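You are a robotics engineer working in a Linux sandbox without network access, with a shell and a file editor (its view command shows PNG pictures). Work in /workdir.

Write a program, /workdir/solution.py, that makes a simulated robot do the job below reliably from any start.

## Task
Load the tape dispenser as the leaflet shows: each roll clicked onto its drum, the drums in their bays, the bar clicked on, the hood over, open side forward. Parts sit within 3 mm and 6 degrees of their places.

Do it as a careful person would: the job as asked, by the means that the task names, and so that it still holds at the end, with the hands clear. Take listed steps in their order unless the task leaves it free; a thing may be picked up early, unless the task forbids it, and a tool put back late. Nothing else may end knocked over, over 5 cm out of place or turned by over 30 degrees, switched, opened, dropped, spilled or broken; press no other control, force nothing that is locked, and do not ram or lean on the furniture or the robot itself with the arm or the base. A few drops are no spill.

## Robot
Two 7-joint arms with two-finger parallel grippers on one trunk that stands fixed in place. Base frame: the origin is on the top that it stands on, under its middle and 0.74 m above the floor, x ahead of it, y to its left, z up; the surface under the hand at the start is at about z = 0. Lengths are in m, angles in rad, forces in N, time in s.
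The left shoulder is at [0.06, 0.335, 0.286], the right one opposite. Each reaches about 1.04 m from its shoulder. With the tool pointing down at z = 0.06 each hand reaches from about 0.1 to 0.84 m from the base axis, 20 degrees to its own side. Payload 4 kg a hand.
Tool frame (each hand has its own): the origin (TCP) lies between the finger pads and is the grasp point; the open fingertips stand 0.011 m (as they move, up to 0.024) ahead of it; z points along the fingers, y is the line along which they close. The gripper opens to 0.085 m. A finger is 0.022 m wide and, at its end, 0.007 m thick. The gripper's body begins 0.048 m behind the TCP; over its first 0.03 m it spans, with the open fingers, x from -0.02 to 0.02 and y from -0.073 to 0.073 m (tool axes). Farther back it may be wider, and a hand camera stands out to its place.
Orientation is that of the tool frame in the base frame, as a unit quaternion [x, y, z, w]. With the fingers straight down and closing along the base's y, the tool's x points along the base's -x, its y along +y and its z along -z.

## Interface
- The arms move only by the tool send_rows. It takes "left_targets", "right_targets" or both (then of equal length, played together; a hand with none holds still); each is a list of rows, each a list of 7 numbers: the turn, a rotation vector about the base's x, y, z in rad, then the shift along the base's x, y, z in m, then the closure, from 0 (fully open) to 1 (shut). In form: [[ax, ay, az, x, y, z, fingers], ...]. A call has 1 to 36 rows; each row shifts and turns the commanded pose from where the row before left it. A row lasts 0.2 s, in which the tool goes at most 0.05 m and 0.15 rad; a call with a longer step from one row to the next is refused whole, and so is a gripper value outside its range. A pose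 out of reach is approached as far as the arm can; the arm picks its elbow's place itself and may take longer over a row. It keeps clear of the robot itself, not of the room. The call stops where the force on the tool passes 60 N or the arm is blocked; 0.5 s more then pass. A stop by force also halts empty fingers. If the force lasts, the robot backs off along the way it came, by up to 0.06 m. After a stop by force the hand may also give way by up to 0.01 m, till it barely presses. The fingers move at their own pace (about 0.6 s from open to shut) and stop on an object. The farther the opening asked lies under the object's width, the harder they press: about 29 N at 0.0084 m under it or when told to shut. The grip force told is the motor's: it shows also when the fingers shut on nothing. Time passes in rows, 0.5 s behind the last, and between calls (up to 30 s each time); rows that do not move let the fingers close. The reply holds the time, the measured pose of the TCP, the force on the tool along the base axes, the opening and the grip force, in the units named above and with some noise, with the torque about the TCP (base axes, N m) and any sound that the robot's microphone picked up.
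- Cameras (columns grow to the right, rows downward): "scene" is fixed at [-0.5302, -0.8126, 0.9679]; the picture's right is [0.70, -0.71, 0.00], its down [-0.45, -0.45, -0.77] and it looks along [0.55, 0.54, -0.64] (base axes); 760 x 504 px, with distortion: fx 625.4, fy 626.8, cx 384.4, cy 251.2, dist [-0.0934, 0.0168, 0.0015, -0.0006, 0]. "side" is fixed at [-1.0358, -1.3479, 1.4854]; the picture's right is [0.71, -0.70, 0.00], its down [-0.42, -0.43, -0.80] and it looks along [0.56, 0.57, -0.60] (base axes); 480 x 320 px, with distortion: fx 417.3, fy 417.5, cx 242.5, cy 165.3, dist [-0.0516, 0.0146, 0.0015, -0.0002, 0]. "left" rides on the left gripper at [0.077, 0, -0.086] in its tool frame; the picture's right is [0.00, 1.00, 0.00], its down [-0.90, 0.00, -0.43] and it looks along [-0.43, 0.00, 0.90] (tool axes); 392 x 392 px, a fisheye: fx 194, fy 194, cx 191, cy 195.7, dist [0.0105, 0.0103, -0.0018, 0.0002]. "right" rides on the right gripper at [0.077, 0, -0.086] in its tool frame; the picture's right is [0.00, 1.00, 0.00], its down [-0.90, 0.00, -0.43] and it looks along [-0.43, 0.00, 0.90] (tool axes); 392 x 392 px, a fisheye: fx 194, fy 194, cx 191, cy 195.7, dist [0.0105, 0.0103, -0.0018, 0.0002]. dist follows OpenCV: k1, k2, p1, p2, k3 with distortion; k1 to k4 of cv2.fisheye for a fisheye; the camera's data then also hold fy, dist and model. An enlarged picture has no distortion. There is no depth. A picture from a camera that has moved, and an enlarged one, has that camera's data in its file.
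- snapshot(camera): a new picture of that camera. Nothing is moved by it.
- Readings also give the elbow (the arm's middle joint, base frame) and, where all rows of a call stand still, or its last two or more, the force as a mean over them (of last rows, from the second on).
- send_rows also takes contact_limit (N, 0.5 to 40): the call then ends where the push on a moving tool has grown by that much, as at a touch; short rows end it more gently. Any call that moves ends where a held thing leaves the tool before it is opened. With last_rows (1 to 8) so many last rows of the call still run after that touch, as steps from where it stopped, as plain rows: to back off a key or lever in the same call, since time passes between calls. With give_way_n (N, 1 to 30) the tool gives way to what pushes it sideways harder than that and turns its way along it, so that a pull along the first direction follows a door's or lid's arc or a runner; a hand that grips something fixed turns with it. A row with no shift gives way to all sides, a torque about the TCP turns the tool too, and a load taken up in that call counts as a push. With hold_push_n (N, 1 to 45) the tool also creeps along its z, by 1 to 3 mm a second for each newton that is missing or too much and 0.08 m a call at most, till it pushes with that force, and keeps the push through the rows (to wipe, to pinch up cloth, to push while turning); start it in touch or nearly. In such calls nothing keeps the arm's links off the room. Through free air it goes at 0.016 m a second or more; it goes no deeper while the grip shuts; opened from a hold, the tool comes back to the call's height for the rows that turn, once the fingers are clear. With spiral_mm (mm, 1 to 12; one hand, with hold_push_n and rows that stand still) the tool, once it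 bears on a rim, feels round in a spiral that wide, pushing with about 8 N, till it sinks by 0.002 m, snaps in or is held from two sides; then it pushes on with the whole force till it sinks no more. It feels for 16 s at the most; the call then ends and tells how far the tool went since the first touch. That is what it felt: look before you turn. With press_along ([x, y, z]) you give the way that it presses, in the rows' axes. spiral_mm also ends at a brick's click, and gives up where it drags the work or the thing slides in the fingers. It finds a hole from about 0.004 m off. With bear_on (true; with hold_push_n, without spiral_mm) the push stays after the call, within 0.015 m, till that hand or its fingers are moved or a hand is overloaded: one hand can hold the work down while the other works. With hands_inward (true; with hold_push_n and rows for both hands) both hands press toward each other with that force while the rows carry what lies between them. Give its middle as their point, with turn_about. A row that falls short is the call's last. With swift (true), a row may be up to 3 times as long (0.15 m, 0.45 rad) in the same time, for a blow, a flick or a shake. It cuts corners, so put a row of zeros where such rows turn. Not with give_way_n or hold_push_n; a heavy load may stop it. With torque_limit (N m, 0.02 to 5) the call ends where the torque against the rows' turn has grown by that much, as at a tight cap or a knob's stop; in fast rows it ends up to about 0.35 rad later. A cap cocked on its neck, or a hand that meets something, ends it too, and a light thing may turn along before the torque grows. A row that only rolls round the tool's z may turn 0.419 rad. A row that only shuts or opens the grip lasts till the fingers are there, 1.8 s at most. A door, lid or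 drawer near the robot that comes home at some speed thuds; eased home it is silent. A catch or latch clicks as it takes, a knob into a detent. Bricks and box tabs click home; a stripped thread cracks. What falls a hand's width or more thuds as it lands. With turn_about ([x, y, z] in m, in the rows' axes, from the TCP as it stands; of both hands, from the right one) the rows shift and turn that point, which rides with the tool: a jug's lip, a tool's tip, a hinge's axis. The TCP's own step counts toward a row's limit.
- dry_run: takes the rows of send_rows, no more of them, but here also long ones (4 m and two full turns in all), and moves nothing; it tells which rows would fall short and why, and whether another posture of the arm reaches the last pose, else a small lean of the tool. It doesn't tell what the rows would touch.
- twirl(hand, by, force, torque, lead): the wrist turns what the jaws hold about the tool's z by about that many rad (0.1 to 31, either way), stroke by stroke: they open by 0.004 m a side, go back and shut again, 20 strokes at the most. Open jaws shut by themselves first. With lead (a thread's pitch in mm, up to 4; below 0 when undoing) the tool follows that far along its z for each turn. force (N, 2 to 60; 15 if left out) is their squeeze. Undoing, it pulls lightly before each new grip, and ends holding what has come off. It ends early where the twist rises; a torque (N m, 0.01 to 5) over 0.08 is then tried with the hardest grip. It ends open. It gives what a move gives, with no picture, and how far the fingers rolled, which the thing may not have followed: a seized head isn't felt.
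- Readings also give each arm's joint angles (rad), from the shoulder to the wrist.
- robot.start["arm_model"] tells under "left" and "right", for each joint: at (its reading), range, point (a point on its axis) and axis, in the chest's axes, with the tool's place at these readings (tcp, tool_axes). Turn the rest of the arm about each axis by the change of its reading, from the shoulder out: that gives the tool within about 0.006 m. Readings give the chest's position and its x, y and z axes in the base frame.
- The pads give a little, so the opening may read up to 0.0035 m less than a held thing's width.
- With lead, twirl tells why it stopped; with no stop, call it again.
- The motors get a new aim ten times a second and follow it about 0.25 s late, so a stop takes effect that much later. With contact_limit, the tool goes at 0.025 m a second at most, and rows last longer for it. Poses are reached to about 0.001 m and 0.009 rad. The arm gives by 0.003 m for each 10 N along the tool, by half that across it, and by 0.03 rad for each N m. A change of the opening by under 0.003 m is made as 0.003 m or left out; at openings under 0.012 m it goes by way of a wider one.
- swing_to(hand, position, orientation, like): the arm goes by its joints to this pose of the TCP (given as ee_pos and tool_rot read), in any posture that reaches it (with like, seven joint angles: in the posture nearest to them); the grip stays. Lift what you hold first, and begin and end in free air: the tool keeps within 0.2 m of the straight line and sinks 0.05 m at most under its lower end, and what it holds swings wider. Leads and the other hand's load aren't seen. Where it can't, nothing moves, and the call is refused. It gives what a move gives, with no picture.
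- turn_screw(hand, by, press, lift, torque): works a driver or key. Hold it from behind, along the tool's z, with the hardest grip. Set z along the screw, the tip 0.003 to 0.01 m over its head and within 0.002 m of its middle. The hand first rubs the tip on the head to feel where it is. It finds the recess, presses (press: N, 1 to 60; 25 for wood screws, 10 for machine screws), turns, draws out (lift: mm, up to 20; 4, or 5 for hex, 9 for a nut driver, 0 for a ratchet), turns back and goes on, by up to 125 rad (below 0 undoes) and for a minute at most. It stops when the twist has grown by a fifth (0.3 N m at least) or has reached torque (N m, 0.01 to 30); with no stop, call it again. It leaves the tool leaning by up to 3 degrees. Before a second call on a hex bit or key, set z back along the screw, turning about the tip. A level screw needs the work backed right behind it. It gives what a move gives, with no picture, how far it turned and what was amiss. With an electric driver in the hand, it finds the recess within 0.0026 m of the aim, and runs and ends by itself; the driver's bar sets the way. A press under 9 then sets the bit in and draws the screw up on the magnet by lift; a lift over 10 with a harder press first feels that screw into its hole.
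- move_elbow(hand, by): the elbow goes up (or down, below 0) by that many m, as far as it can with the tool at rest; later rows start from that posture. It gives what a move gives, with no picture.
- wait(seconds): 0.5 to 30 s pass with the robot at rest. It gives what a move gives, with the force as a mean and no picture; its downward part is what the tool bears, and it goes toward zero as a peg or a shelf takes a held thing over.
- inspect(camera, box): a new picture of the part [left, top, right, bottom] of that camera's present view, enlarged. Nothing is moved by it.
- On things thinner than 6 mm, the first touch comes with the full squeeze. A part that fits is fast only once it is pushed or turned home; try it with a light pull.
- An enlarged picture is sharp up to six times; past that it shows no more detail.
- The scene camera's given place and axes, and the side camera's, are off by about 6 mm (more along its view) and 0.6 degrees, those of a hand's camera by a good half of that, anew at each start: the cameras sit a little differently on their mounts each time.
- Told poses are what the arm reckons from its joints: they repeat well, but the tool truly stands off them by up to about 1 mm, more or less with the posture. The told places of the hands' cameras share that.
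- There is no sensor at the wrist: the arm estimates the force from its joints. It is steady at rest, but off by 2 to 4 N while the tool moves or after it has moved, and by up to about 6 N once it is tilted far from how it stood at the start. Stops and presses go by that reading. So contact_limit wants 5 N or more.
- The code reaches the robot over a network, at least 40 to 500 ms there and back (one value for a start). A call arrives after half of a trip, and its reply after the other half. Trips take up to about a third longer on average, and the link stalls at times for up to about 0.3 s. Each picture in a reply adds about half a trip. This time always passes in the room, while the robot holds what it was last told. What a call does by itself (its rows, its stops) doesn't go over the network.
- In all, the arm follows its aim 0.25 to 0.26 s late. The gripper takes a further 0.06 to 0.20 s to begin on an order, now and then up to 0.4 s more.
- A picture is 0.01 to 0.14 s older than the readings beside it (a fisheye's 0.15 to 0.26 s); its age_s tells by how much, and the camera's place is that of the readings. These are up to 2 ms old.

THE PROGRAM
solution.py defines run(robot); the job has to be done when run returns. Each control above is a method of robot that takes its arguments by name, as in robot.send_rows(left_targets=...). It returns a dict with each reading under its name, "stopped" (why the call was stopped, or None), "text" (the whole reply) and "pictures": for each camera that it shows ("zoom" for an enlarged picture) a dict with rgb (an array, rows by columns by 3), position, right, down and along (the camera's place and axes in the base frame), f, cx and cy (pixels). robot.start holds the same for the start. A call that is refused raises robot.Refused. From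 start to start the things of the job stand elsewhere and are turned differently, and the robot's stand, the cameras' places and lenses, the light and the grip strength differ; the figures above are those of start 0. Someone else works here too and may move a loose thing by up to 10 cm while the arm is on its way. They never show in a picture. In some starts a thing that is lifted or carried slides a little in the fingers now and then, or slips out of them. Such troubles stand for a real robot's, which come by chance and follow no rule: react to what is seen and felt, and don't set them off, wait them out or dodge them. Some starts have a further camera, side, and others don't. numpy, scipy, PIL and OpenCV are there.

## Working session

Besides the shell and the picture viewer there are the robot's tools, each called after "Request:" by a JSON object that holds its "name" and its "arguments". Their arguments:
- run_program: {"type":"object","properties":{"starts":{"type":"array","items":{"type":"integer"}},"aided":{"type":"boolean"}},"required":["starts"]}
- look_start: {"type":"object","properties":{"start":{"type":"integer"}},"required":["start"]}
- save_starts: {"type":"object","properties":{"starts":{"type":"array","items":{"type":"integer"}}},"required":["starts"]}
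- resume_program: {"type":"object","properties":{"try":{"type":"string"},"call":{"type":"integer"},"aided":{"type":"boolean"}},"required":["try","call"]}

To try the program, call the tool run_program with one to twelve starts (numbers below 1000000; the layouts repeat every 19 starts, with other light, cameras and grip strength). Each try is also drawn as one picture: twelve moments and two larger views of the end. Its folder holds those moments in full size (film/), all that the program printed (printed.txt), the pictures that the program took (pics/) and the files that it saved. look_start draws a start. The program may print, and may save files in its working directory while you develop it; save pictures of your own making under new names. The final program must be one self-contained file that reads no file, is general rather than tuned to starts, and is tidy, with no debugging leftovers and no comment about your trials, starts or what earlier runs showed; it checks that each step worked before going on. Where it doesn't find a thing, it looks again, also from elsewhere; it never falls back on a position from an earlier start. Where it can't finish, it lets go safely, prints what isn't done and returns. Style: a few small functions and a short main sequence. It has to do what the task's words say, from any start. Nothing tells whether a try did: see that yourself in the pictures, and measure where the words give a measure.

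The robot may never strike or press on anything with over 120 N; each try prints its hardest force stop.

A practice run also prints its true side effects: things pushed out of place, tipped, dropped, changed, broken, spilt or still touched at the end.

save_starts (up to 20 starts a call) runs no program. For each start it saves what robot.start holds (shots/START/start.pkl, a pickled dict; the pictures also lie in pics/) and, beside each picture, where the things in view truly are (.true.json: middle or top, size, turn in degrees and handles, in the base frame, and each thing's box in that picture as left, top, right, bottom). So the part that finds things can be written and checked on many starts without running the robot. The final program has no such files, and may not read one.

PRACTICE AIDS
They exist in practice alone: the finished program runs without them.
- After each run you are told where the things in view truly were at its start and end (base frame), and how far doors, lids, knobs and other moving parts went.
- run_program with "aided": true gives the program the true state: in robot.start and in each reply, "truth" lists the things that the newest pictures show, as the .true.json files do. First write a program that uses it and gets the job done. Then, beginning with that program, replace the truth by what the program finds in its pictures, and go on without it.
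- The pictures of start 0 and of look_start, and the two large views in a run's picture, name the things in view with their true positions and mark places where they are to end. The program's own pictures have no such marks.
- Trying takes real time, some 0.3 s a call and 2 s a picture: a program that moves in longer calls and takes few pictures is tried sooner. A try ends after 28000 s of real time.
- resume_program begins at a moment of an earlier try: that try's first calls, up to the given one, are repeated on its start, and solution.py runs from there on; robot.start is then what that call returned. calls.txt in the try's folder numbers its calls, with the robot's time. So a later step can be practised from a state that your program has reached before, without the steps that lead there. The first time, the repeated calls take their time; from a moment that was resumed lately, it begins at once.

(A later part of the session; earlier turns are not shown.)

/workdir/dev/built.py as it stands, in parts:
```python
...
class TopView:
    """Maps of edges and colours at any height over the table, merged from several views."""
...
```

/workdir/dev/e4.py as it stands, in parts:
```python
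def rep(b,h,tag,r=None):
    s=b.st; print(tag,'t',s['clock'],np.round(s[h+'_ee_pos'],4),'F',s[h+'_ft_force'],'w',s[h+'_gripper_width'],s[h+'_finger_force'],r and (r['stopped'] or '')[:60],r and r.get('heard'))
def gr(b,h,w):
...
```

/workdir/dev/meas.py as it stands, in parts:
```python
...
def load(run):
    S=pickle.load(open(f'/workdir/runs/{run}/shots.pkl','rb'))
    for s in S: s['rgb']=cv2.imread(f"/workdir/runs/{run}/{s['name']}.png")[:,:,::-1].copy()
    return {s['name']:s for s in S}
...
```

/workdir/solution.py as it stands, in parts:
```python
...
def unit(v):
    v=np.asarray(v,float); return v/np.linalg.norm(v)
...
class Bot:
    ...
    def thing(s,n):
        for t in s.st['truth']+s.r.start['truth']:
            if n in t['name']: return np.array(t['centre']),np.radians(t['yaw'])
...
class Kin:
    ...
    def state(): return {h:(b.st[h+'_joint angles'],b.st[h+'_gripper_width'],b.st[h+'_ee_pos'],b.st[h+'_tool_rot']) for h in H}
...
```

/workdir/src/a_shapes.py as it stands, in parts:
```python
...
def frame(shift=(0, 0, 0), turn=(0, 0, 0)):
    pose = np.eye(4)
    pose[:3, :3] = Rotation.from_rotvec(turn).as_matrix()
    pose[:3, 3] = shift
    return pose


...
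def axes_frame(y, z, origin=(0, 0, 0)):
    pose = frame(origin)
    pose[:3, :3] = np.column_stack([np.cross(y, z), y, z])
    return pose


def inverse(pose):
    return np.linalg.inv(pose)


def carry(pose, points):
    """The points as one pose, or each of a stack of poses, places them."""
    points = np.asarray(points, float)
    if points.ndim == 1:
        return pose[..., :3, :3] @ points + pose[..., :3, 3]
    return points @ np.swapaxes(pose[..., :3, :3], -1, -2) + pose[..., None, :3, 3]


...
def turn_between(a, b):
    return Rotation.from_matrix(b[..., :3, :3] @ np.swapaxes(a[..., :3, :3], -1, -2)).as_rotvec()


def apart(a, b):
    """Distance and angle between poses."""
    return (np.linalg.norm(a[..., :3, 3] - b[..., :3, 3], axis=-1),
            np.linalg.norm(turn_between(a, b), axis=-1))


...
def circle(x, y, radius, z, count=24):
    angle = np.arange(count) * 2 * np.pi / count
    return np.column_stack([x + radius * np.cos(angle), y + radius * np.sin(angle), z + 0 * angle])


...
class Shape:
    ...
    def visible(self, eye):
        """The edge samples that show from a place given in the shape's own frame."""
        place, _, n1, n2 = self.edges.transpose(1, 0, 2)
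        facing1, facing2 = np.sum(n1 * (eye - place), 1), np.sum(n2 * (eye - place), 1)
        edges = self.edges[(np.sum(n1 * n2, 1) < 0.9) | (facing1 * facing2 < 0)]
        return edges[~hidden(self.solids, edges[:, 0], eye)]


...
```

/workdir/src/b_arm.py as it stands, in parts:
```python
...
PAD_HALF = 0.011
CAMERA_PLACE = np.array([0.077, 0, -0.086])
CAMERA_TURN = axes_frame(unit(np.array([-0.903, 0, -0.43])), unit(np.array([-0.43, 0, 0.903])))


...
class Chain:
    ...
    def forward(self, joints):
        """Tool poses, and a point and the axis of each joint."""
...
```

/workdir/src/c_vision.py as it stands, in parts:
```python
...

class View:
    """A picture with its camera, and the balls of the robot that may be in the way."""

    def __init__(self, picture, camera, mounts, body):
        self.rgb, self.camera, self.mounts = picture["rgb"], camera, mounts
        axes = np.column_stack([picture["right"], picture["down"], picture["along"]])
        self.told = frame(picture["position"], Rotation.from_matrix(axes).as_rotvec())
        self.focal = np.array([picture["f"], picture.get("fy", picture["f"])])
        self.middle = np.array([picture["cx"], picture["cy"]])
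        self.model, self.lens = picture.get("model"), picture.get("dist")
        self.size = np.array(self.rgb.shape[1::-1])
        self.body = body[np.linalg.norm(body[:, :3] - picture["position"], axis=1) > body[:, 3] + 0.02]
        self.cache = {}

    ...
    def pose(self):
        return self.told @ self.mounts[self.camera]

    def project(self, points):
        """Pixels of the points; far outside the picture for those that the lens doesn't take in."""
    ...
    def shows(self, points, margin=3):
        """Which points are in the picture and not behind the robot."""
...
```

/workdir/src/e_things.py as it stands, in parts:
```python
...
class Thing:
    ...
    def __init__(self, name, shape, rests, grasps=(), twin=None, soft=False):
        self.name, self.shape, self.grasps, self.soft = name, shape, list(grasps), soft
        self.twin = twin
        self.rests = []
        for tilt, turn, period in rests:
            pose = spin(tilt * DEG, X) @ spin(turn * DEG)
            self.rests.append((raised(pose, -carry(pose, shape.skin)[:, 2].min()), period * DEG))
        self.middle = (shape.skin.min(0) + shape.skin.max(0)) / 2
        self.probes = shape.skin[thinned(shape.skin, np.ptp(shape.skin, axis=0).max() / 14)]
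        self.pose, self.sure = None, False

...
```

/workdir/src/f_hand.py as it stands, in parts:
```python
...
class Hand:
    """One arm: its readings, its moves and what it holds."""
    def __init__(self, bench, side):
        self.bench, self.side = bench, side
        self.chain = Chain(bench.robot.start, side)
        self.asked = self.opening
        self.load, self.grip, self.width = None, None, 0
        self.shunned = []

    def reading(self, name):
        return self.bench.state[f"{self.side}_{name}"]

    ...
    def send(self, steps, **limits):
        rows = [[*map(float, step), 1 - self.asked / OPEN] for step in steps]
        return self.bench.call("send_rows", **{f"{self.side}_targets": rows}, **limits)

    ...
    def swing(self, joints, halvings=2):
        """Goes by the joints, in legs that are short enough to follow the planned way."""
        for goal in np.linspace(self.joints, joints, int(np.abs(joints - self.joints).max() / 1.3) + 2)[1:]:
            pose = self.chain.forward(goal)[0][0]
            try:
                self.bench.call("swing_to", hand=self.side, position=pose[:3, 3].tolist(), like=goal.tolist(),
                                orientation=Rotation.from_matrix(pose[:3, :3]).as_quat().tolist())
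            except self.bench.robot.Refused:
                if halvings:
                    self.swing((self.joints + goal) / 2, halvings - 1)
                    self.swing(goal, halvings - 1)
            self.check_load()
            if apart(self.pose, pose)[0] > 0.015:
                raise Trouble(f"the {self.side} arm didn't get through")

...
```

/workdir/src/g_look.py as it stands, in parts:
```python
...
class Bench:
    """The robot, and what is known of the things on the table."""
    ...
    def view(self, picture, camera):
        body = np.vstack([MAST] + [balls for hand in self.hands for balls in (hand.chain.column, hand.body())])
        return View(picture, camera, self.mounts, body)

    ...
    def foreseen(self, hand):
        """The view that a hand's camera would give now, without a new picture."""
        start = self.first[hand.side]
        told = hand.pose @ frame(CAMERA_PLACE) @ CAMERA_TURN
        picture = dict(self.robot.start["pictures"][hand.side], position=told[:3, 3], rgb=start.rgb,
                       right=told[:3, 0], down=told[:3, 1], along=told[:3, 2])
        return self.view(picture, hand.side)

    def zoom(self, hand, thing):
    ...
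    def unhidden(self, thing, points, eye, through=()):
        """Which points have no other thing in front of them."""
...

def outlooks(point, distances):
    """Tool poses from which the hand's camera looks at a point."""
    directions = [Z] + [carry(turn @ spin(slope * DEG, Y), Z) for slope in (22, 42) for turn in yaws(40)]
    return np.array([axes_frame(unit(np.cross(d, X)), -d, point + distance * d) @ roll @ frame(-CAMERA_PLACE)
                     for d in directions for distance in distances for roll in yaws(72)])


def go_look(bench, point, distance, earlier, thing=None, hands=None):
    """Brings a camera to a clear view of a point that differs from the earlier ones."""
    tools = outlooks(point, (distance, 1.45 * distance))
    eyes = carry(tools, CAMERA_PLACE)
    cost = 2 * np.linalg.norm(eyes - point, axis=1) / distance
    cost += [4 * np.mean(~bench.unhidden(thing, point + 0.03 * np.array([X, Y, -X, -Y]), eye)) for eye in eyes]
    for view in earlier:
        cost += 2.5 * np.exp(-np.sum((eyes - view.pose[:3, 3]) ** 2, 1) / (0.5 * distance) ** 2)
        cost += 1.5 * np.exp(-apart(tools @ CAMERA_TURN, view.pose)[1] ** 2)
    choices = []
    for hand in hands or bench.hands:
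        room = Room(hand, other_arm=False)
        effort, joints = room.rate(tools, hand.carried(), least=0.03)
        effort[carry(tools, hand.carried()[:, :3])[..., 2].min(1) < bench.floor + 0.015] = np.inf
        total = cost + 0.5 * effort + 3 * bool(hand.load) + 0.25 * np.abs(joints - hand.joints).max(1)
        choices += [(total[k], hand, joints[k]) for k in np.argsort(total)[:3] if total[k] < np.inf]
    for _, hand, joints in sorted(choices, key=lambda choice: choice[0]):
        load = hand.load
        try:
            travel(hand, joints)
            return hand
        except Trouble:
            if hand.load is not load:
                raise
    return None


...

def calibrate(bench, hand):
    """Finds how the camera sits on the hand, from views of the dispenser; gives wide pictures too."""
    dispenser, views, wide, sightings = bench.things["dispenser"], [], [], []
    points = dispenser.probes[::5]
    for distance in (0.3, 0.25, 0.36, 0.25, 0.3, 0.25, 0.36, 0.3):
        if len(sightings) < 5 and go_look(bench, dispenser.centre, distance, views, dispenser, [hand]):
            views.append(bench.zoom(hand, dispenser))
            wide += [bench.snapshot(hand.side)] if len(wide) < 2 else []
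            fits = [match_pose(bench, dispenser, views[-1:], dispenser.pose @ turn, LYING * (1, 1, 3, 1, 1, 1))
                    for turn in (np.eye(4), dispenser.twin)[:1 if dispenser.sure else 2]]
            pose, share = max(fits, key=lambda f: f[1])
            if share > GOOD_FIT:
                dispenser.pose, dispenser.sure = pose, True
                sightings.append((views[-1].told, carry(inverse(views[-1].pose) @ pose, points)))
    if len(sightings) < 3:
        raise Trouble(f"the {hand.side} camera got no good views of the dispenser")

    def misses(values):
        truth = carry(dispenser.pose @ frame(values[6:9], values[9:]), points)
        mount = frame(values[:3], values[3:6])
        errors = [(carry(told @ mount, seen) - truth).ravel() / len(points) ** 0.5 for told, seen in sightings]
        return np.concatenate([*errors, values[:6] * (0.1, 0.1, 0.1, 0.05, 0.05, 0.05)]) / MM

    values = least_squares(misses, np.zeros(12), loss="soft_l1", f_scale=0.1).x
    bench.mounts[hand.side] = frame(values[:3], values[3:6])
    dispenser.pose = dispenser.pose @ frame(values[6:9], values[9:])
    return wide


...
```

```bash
            poses += [axes_frame(unit(np.cross(Z, pointing)), pointing, (x, y, z)) @ roll for roll in QUARTERS]
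    return np.array(poses)


def receiving_costs(taker, thing, pose, giver_balls):
    """For each grasp, the cost of taking the thing from the other hand, and the posture before it."""
    room = Room(taker, [thing], other_arm=False, extra=giver_balls)
    tools = pose @ np.array([grasp.tool for grasp in thing.grasps])
    cost, joints = np.full(len(tools), np.inf), np.zeros((len(tools), 7))
    for opening in {grasp.opening for grasp in thing.grasps}:
        some = np.array([grasp.opening == opening and grasp.cost == 0 for grasp in thing.grasps])
        if some.any():
            cost[some], joints[some] = room.rate(tools[some], hand_balls(opening), (-0.045 * Z, -0.09 * Z),
                                                 least=8 * MM, in_tool=True, upright=0.1)
    return cost, joints


def hand_over(bench, giver, goal):
    thing, taker = giver.load, giver.other
    onward = onward_costs(bench, thing, goal)[taker]
    tools = meeting_poses(giver)
    room = Room(giver, other_arm=False)
    cost, joints = room.rate(tools, giver.carried(), (-0.07 * Z,), least=0.03, in_tool=True, upright=0.1)
    plans = []
    for k in np.argsort(cost + RANDOM.uniform(0, 0.7, len(cost)))[:24]:
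        if cost[k] < np.inf:
            posture = giver.chain.solve(tools[k:k + 1], joints[k])[0]
            body = giver.chain.balls(posture, hand_balls(giver.opening))[0]
            taking = receiving_costs(taker, thing, tools[k] @ giver.grip, body)[0]
            plans.append((cost[k] + (taking + onward).min(), posture[0]))
    total, posture = min(plans, key=lambda plan: plan[0], default=(np.inf, None))
    if total == np.inf:
        raise Trouble(f"no way to pass the {thing.name} from hand to hand")
    travel(giver, posture)
    locate_load(bench, giver)
    cost, joints = receiving_costs(taker, thing, thing.pose, giver.body())
    k = np.argmin(cost + onward)
    if cost[k] + onward[k] == np.inf:
        giver.shunned.append(giver.pose)
        raise Trouble(f"the {thing.name} is held out badly")
    grasp = thing.grasps[k]
    taker.set_opening(grasp.opening)
    travel(taker, joints[k], other_stays=True)
    close_in(bench, taker, thing, grasp, -(thing.pose @ grasp.tool)[:3, 2], (0.09, 0.035))
    giver.let_go(giver.width + 0.02)
    giver.reach(giver.pose @ frame(-0.07 * Z), speed=0.012)


def held_grasp(hand):
    tool = inverse(hand.grip)
    nearest = min(hand.load.grasps, key=lambda g: abs(g.width - hand.width) + np.linalg.norm((g.tool - tool)[:3, 3]))
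    return nearest._replace(tool=tool)


def lower(bench, hand, goal, place):
    """Lowers the load to just over its place, checking it and the base on the way."""
    def tool_at(height):
        return raised(goal.base.pose @ place, height) @ inverse(hand.grip)

    for height in goal.stages:
        hand.reach(tool_at(height), speed=0.012, **({} if height == goal.stages[0] else {"contact_limit": 7}))
        if not locate_load(bench, hand):
            raise Trouble(f"the {hand.load.name} can't be made out in the hand")
        if not locate(bench, hand, goal.base, KNOWN, LYING):
            goal.base.sure = False
            raise Trouble(f"the {goal.base.name} isn't where it was")
        for _ in range(3):
            off = np.abs(carry(tool_at(height) @ hand.grip, hand.load.probes) - carry(hand.load.pose, hand.load.probes))
            if off[:, :2].max() > 0.45 * MM:
                hand.move(tool_at(height), speed=0.005)
    return tool_at(0)


def sink(hand, target):
    """Goes down till the load touches; tells how far it still is over its target."""
    for limit in (6, 8):
        hand.move(raised(target, -1 * MM), speed=0.002, contact_limit=limit)
        hand.check_load()
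        left = hand.pose[2, 3] - target[2, 3]
        if left < 1.5 * MM:
            break
    return left


def put(bench, hand, goal, slack, press=0):
    """Sets the load in its place and lets go, unless it stops over slack short; tells of a click."""
    thing, grasp = hand.load, held_grasp(hand)
    cost, joints = goal_costs(hand, thing, [grasp], goal)
    k = np.argmin(cost[0])
    travel(hand, joints[0, k])
    target = lower(bench, hand, goal, goal.poses[k])
    left = sink(hand, target)
    if left > slack:
        raise Trouble(f"the {thing.name} stopped {left / MM:.0f} mm over its place")
    clicked = any(hand.push_down(force) for force in (18, 28, 38) if press)
    if press:
        hand.move(raised(hand.pose, 0.5 * MM))
    hand.let_go(grasp.opening - 4 * MM)
    hand.reach(raised(hand.pose, 0.025), speed=0.006)
    hand.reach(raised(hand.pose, 0.07))
    thing.pose = goal.base.pose @ goal.poses[k]
    thing.sure = locate(bench, hand, thing, KNOWN * (1, 1, 2, 4, 4, 4), LOOSE)
    return clicked


def rise(bench):
    """Takes both hands up out of the things."""
    for hand in bench.hands:
        lowest = carry(hand.pose, hand.carried()[:, :3])[:, 2].min()
        if lowest < bench.floor:
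            hand.move(raised(hand.pose, bench.floor + 0.01 - lowest), speed=0.012)


def offsets(thing, goal):
    """How far the thing is from the nearest pose of the goal: sideways, upward, and in angle."""
    places = goal.base.pose @ np.array(goal.poses)
    shift, angle = thing.centre - carry(places, thing.middle), apart(places, thing.pose)[1]
    k = np.argmin(np.linalg.norm(shift, axis=1) + 0.03 * angle)
    if len(goal.poses) > 8:
        angle[k] = np.arccos(np.clip(places[k, :3, 2] @ thing.pose[:3, 2], -1, 1))
    return np.linalg.norm(shift[k, :2]), shift[k, 2], angle[k]


def is_at(thing, goal, side=2.2 * MM, height=2 * MM, angle=4 * DEG):
    return thing.sure and bool(np.all(np.abs(offsets(thing, goal)) < (side, height, angle)))


def bring(bench, thing, goal, done, slack=2.5 * MM, press=False):
    """Works on a thing till it is in its place, whatever it takes: finding, picking, passing, putting."""
    for _ in range(16):
        try:
            holder = next((hand for hand in bench.hands if hand.load is thing), None)
            if not goal.base.sure:
                find(bench, goal.base)
            elif not holder and not thing.sure:
                find(bench, thing)
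            elif not holder and done():
                return
            elif not holder:
                pick(bench, thing, goal)
            elif goal_costs(holder, thing, [held_grasp(holder)], goal)[0].min() < np.inf:
                put(bench, holder, goal, slack, press)
            else:
                hand_over(bench, holder, goal)
        except Missing:
            raise
        except Trouble as trouble:
            print(f"{trouble}; trying again")
            rise(bench)
    raise Trouble(f"the {thing.name} wouldn't go into its place")


# ---------------------------------------------------------------- the job

def hole_goal(board, x):
    return Goal(board, [frame((x * MM, 0, HOLE_FLOOR * MM)) @ turn for turn in yaws(15)], (0.11, 0.018))


def stand_in_board(bench, drum, width):
    """Sees to it that the drum stands in a hole of the board where it can be worked on."""
    board = bench.things["board"]
    others = [t.centre for t in bench.things.values() if t.grasps and t is not drum and t.pose is not None]
    choices = []
    for x in HOLES_X:
        goal = hole_goal(board, x)
        tools = board.pose @ goal.poses[0] @ np.array([grasp.tool for grasp in rim_presses(width)])
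        if min(np.linalg.norm(centre - tools[0, :3, 3]) for centre in others) > 0.075:
            cost = min(Room(hand, [drum], False).rate(tools, hand_balls(0.074), PICK_WAYS)[0].min()
                       for hand in bench.hands)
            choices.append((cost - 3 * is_at(drum, goal, 4 * MM, 4 * MM, 6 * DEG), x))
    goal = hole_goal(board, min(choices)[1])
    bring(bench, drum, goal, lambda: is_at(drum, goal, 4 * MM, 4 * MM, 6 * DEG))


def press_roll(bench, drum, roll, width):
    """Presses on the roll's rim with both fingertips; tells whether it clicked."""
    presses, choices = rim_presses(width), []
    for hand in bench.hands:
        tools = drum.pose @ np.array([grasp.tool for grasp in presses])
        cost, joints = Room(hand, [drum, roll], False).rate(tools, hand_balls(0.074), PICK_WAYS)
        cost += [grasp.cost + 0.3 * abs(np.cos(2 * np.arctan2(*grasp.tool[:2, 1]))) for grasp in presses]
        choices.append((cost.min(), hand, presses[cost.argmin()], joints[cost.argmin()]))
    _, hand, grasp, joints = min(choices, key=lambda choice: choice[0])
    hand.set_opening(grasp.opening)
    travel(hand, joints)
    hand.reach(raised(hand.pose, -0.05))
    if not locate(bench, hand, drum, KNOWN, LOOSE):
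        drum.sure = roll.sure = False
        raise Trouble(f"the {drum.name} isn't where it was")
    target = drum.pose @ grasp.tool
    hand.reach(raised(target, carry(roll.pose, roll.probes)[:, 2].max() - drum.pose[2, 3] - (ROLL_SEAT + width - 6) * MM))
    sink(hand, target)
    clicked = any(hand.push_down(force) for force in (22, 32))
    hand.reach(raised(hand.pose, 0.09))
    return clicked


def load_drum(bench, colour):
    """Clicks the roll onto its drum, which from then on count as one thing."""
    width = ROLL_WIDTH[colour]
    drum, roll, loaded = map(bench.things.get, (f"{colour} drum", f"{width} mm roll", f"loaded {colour} drum"))
    stand_in_board(bench, drum, width)
    ends = (frame((0, 0, (ROLL_SEAT + width - 6) * MM)), frame((0, 0, (ROLL_SEAT + 2 * width - 6) * MM), np.pi * X))
    goal = Goal(drum, [turn @ end for turn in yaws(15) for end in ends], (0.1, 0.014))
    bring(bench, roll, goal, lambda: is_at(roll, goal, 3 * MM, (width + 2) * MM, 9 * DEG), slack=8 * MM)
    if not press_roll(bench, drum, roll, width):
        raise Trouble(f"the {roll.name} didn't click")
    loaded.pose, loaded.sure = drum.pose, True
    for part in (drum, roll):
        part.pose, part.sure = None, False
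    return loaded


def fill_bay(bench, colour):
    half = (ROLL_SEAT + ROLL_WIDTH[colour] / 2) * MM
    seat = frame((BAY_X[colour] * MM - half, AXLE_Y * MM, AXLE_Z * MM), np.pi / 2 * Y)
    goal = Goal(bench.things["dispenser"], [seat @ turn for turn in yaws(10)], (0.11, 0.026))
    loaded = load_drum(bench, colour)
    bring(bench, loaded, goal, lambda: is_at(loaded, goal))


def fit_bar(bench):
    bar, seat = bench.things["bar"], frame((0, POST_Y * MM, (POST_Z + 6) * MM))
    goal = Goal(bench.things["dispenser"], [seat @ turn @ flip for turn in QUARTERS[::2]
                                            for flip in (np.eye(4), spin(np.pi, X))], (0.085, 0.016))
    bring(bench, bar, goal, lambda: is_at(bar, goal), slack=6 * MM, press=True)


def fit_hood(bench):
    hood = bench.things["hood"]
    goal = Goal(bench.things["dispenser"], [frame((0, AXLE_Y * MM, PLATE_Z * MM))], (0.12, 0.078, 0.014))
    bring(bench, hood, goal, lambda: is_at(hood, goal))


def run(robot):
    bench = Bench(robot)
    survey(bench)
    for colour in ROLL_WIDTH:
        fill_bay(bench, colour)
    fit_bar(bench)
    fit_hood(bench)
    rise(bench)
E
python3 - <<'E'
s=open('/workdir/src/f_hand.py').read()
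s=s.replace("def __init__(self, hand, without=(), other_arm=True):","def __init__(self, hand, without=(), other_arm=True, extra=MAST[:0]):")
s=s.replace("np.vstack([MAST, hand.other.chain.column]","np.vstack([MAST, extra, hand.other.chain.column]")
s=s.replace("ways=(), least=3 * MM):","ways=(), least=3 * MM, in_tool=False, upright=0.7):")
s=s.replace("np.where(fine, 0.7 * (np.arccos","np.where(fine, upright * (np.arccos")
s=s.replace("poses[:, :3, 3] += way","poses[:, :3, 3] += poses[:, :3, :3] @ way if in_tool else way")
open('/workdir/src/f_hand.py','w').write(s)
E
cat > dev/t4.py <<'E'
from lib import *
T=make_things()
for g in pinches((0,0,0),-Z,Y,10,30,(0,15,45),[np.eye(4)]):
    c=carry(g.tool,np.array([[-.011,0,tip_reach(.01)],[.011,0,tip_reach(.01)]])); print((c*1000).round(1).tolist(),g.tool[:3,2])
for t in T.values(): print(t.name,len(t.grasps),len(t.probes),len(t.shape.edges),len(t.shape.skin))
V,_,ch,_=survey_data(0); v=V[5]; st=v.st[v.camera]; tool=frame(st[2],Rotation.from_quat(st[3]).as_rotvec()); print(inverse(tool)@v.told,CAMERA_TURN)
E
cd dev && python3 t4.py
```

```text
[[15.6, 0.0, 15.6], [0.0, 0.0, 0.0]] [ 0.707  0.    -0.707]
[[-15.6, 0.0, 15.6], [0.0, 0.0, 0.0]] [-0.707  0.    -0.707]
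[[13.9, 0.0, 5.7], [-7.3, 0.0, 0.0]] [ 0.259  0.    -0.966]
[[-13.9, 0.0, 5.7], [7.3, 0.0, 0.0]] [-0.259  0.    -0.966]
[[11.0, 0.0, 0.0], [-11.0, 0.0, 0.0]] [ 0.  0. -1.]
[[-11.0, 0.0, 0.0], [11.0, 0.0, 0.0]] [ 0.  0. -1.]
[[7.3, 0.0, 0.0], [-13.9, 0.0, 5.7]] [-0.259  0.    -0.966]
[[-7.3, 0.0, 0.0], [13.9, 0.0, 5.7]] [ 0.259  0.    -0.966]
[[0.0, 0.0, 0.0], [-15.6, 0.0, 15.6]] [-0.707  0.    -0.707]
[[0.0, 0.0, 0.0], [15.6, 0.0, 15.6]] [ 0.707  0.    -0.707]
leaflet 0 465 278 37335
carton 0 578 276 11134
dispenser 0 547 2095 13333
board 0 150 364 6156
hood 168 423 1352 14416
bar 112 90 320 950
yellow drum 288 244 896 1086
12 mm roll 864 258 536 1164
loaded yellow drum 312 469 1432 2250
red drum 288 306 1036 1544
24 mm roll 864 424 792 1872
loaded red drum 312 681 1828 3416
blue drum 288 365 1176 2087
36 mm roll 864 525 1048 2636
loaded blue drum 312 805 2224 4723
[[ 0.002 -0.903 -0.429  0.077]
 [ 1.     0.002  0.001 -0.   ]
 [ 0.    -0.429  0.903 -0.087]
 [ 0.     0.     0.     1.   ]] [[ 0.    -0.903 -0.43   0.   ]
 [ 1.     0.     0.     0.   ]
 [ 0.    -0.43   0.903  0.   ]
 [ 0.     0.     0.     1.   ]]
```

```bash
cd /workdir && python3 - <<'E'
s=open('src/e_things.py').read()
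s=s.replace(".max() / 14)]",".max() / 8)]")
open('src/e_things.py','w').write(s)
s=open('src/b_arm.py').read()
s=s.replace('CAMERA_PLACE = np.array([0.077, 0, -0.086])\nCAMERA_TURN = axes_frame(unit(np.array([-0.903, 0, -0.43])), unit(np.array([-0.43, 0, 0.903])))\n','')
open('src/b_arm.py','w').write(s)
s=open('src/c_vision.py').read()
s=s.replace('''        axes = np.column_stack([picture["right"], picture["down"], picture["along"]])
        self.told = frame(picture["position"], Rotation.from_matrix(axes).as_rotvec())
''','''        self.told = camera_pose(picture)
''').replace('''class View:''','''def camera_pose(picture):
    axes = np.column_stack([picture["right"], picture["down"], picture["along"]])
    return frame(picture["position"], Rotation.from_matrix(axes).as_rotvec())


class View:''')
open('src/c_vision.py','w').write(s)
s=open('src/f_hand.py').read()
s=s.replace('''        self.asked = self.opening
''','''        self.eye = inverse(self.pose) @ camera_pose(bench.robot.start["pictures"][side])
        self.asked = self.opening
''')
open('src/f_hand.py','w').write(s)
s=open('src/g_look.py').read()
s=s.replace('''        start = self.first[hand.side]
        told = hand.pose @ frame(CAMERA_PLACE) @ CAMERA_TURN
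        picture = dict(self.robot.start["pictures"][hand.side], position=told[:3, 3], rgb=start.rgb,
                       right=told[:3, 0], down=told[:3, 1], along=told[:3, 2])
        return self.view(picture, hand.side)
''','''        place = zip(("right", "down", "along", "position"), (hand.pose @ hand.eye)[:3].T)
        return self.view({**self.robot.start["pictures"][hand.side], **dict(place)}, hand.side)
''')
s=s.replace('''def outlooks(point, distances):''','''def outlooks(point, distances, eye):''').replace("frame(-CAMERA_PLACE)","frame(-eye[:3, 3])")
s=s.replace('''    tools = outlooks(point, (distance, 1.45 * distance))
    eyes = carry(tools, CAMERA_PLACE)
''','''    mount = bench.hands[0].eye
    tools = outlooks(point, (distance, 1.45 * distance), mount)
    eyes = carry(tools, mount[:3, 3])
''').replace("tools @ CAMERA_TURN","tools @ mount")
open('src/g_look.py','w').write(s)
E
cat > dev/hook.py <<'E'


# ======== development hook ========
import time as _t, pickle as _pk, traceback as _tb, os as _os
_L=open('log.txt','w'); _S=dict(n=0,truth={},bench=None)
np.set_printoptions(suppress=True,linewidth=200,precision=2)
def _log(*a):
    b=_S['bench']; _L.write(f"{b.state['clock'] if b else 0:7.1f} "+' '.join(str(x) for x in a)+'\n'); _L.flush()
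_print=print
def print(*a): _log('PRINT',*a); _print(*a)
_call=Bench.call
def _c(self,name,**k):
    _S['bench']=self
    try: r=_call(self,name,**k)
    except self.robot.Refused as e: _log('REFUSED',name,k.get('hand'),np.round(k.get('like',[]),2),str(e)[:100]); raise
    for t in r.get('truth') or []: _S['truth'][t['name']]=t
    ex=[l for l in r['text'].split('\n') if l and not l.startswith(('clock','left_','right_','chest','left joints','right joints','stopped in','heard'))] if name in('send_rows','swing_to') else []
    if r.get('stopped') or r.get('heard') or ex: _log('   !',name,(r.get('stopped') or '')[:90],r.get('heard') or '',' | '.join(ex)[:200])
    return r
Bench.call=_c
_TN={'12 mm roll':'narrow','24 mm roll':'medium','36 mm roll':'wide'}
def _truth(thing):
    key=_TN.get(thing.name,thing.name.replace('loaded ',''))
    for n,t in _S['truth'].items():
        if key in n: return t
_mp=match_pose
def match_pose(bench,thing,views,guess,spread,pivot=None,shape=None):
    t0=_t.process_time(); pose,share=_mp(bench,thing,views,guess,spread,pivot,shape); _S['n']+=1; t=_truth(thing); e=''
    if t: e=f"err {(carry(pose,thing.middle)-t['centre'])*1000} tilt {np.degrees(np.arccos(np.clip(pose[2,2],-1,1))):.1f}/{t['tilt']} yaw {np.degrees(np.arctan2(pose[1,0],pose[0,0])):.1f}/{t['yaw']}"
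    _log(f"  fit#{_S['n']} {thing.name}{'*' if shape else ''} {views[-1].camera[0]}{len(views)} share {share:.2f} d {(carry(pose,thing.middle)-carry(guess,thing.middle))*1000} {np.degrees(apart(pose,guess)[1]):.1f}deg",e,f'{_t.process_time()-t0:.1f}s')
    v=views[-1]; sh=shape or thing.shape; ed=sh.visible(carry(inverse(pose),v.pose[:3,3])); p=carry(pose,ed[:,0]); p=p[v.shows(p)]; p=p[bench.unhidden(thing,p,v.pose[:3,3])]
    im=cv2.resize(v.rgb[:,:,::-1],None,fx=1.5,fy=1.5,interpolation=cv2.INTER_CUBIC)
    for u in v.project(p): cv2.circle(im,tuple(np.round(((u+.5)*1.5-.5)*16).astype(int)),11,(0,255,0),-1,cv2.LINE_AA,4)
    cv2.imwrite(f"f{_S['n']:03}.jpg",im)
    with open('fits.pkl','ab') as f:
        _pk.dump(dict(n=_S['n'],name=thing.name,guess=guess,spread=spread,pivot=pivot,pose=pose,share=share,rival=shape is not None,truth=t,things={k:x.pose for k,x in bench.things.items()},mounts=dict(bench.mounts),
          views=[{k:(cv2.imencode('.png',x)[1] if k=='rgb' else x) for k,x in vars(w).items() if k not in('cache','mounts')} for w in views]),f)
    return pose,share
def _wrap(name,show=lambda *a,**k:'',after=lambda r,*a,**k:''):
    f=globals()[name]
    def g(*a,**k):
        _log(name,show(*a,**k)); t0=_t.process_time(); r=f(*a,**k); x=after(r,*a,**k)
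        if x: _log(' ->',name,x)
        return r
    globals()[name]=g
def _tilt(p): return f'{np.degrees(np.arccos(-p[2,2])):.0f}deg'
_wrap('travel',lambda h,g,**k:f"{h.side} {g} {h.chain.forward(g)[0][0,:3,3]} {_tilt(h.chain.forward(g)[0][0])}",lambda r,h,g,**k:f'dq {h.joints-g}' if np.abs(h.joints-g).max()>0.25 else '')
_wrap('pick',lambda b,t,g:t.name); _wrap('hand_over',lambda b,h,g:h.side); _wrap('find',lambda b,t:t.name)
_wrap('put',lambda b,h,g,*a:f'{h.load.name} {h.side}',lambda r,b,h,g,*a:f'click {r}')
_wrap('press_roll',lambda b,d,*a:d.name,lambda r,*a:f'click {r}'); _wrap('calibrate',lambda b,h:h.side,lambda r,b,h:f"{b.mounts[h.side][:3,3]*1000} {turn_between(np.eye(4),b.mounts[h.side])/DEG}")
_wrap('sink',lambda h,t:f'off {(h.pose-t)[:3,3]*1000} {turn_between(t,h.pose)/DEG}',lambda r,h,t:f"off {(h.pose-t)[:3,3]*1000} {turn_between(t,h.pose)/DEG} F {h.reading('ft_force')}")
_wrap('study',lambda b,t,s:f'{t.name} {t.centre}',lambda r,*a:str(r))
_off=offsets
def offsets(t,g):
    r=_off(t,g); _log(f'  offsets {t.name} {r[0]*1000:.1f} {r[1]*1000:.1f} {r[2]/DEG:.1f}'); return r
_th=Hand.take_hold
def _t2(self,t,g):
    _log('  hold off',carry(inverse(t.pose@g.tool),self.pose[:3,3])*1000,self.joints)
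    try: _th(self,t,g)
    finally: _log('  width',self.opening*1000,self.reading('finger_force'))
Hand.take_hold=_t2
_cand=TopView.candidates
def _c2(self,*a,**k):
    t0=_t.process_time(); r=_cand(self,*a,**k); _log('  cands',[(round(s,3),*p[:2,3].round(2).tolist()) for s,p in r[:4]],f'{_t.process_time()-t0:.1f}s'); return r
TopView.candidates=_c2
_run=run
def run(robot):
    for t in robot.start.get('truth') or []: _S['truth'][t['name']]=t
    try: _run(robot)
    except Exception as e: _log(_tb.format_exc()); _print('EXC',repr(e))
    _log('END cpu',_t.process_time())
E
cat > mk.sh <<'E'
#!/bin/bash
cd /workdir; if [ "$1" = final ]; then cat src/*.py > solution.py; else cat src/*.py dev/hook.py > solution.py; fi; python3 -m py_compile solution.py && (python3 -m pyflakes solution.py 2>/dev/null | head); wc -l solution.py
E
chmod +x mk.sh; ./mk.sh
```

```text
1658 solution.py
```

Request:
{"name": "run_program", "arguments": {"starts": [0], "aided": true}}

```text
start 0: the program ran to its end; ended at 650 s after 376 calls; force stops 0; side effects: none; picture: runs/008_start0/film.png
truly, at the start (base frame, m): bench tape dispenser middle [0.244, -0.004, 0.042], turned 168.0 degrees; yellow drum middle [0.416, 0.412, 0.023], turned -105.0 degrees; red drum middle [0.389, 0.314, 0.029], turned -105.0 degrees; blue drum middle [0.362, 0.216, 0.035], turned -105.0 degrees; clear dust hood middle [0.394, -0.314, 0.068], turned -96.0 degrees; narrow tape roll middle [0.22, 0.457, 0.006], turned -78.0 degrees; medium tape roll middle [0.194, 0.219, 0.012], turned 33.0 degrees; wide tape roll middle [0.167, -0.235, 0.018], turned -107.0 degrees; tape rest bar middle [0.168, -0.464, 0.006], turned -44.0 degrees; leaflet middle [0.603, 0.048, 0.133],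 turned -93.0 degrees; loading board middle [0.389, 0.314, 0.007], turned -105.0 degrees
truly, at the end (base frame, m): bench tape dispenser middle [0.244, -0.004, 0.042], turned 168.0 degrees; yellow drum middle [0.299, -0.033, 0.07], turned -103.0 degrees; red drum middle [0.387, 0.317, 0.029], turned -111.0 degrees; blue drum middle [0.36, 0.217, 0.035], turned -105.0 degrees; clear dust hood middle [0.394, -0.314, 0.068], turned -96.0 degrees; narrow tape roll middle [0.299, -0.033, 0.07], turned -103.0 degrees; medium tape roll middle [0.382, 0.319, 0.041], turned -178.0 degrees; wide tape roll middle [0.167, -0.235, 0.018], turned -107.0 degrees; tape rest bar middle [0.168, -0.464, 0.006], turned -44.0 degrees; loading board middle [0.387, 0.316, 0.007], turned -105.0 degrees; sealed tape carton middle [0.61, 0.53, 0.055], turned -84.0 degrees; leaflet middle [0.603, 0.048, 0.133], turned -93.0 degrees
solution.py:1633: RuntimeWarning: invalid value encountered in arccos
  def _tilt(p): return f'{np.degrees(np.arccos(-p[2,2])):.0f}deg'
EXC Trouble("the 24 mm roll wouldn't go into its place")
```

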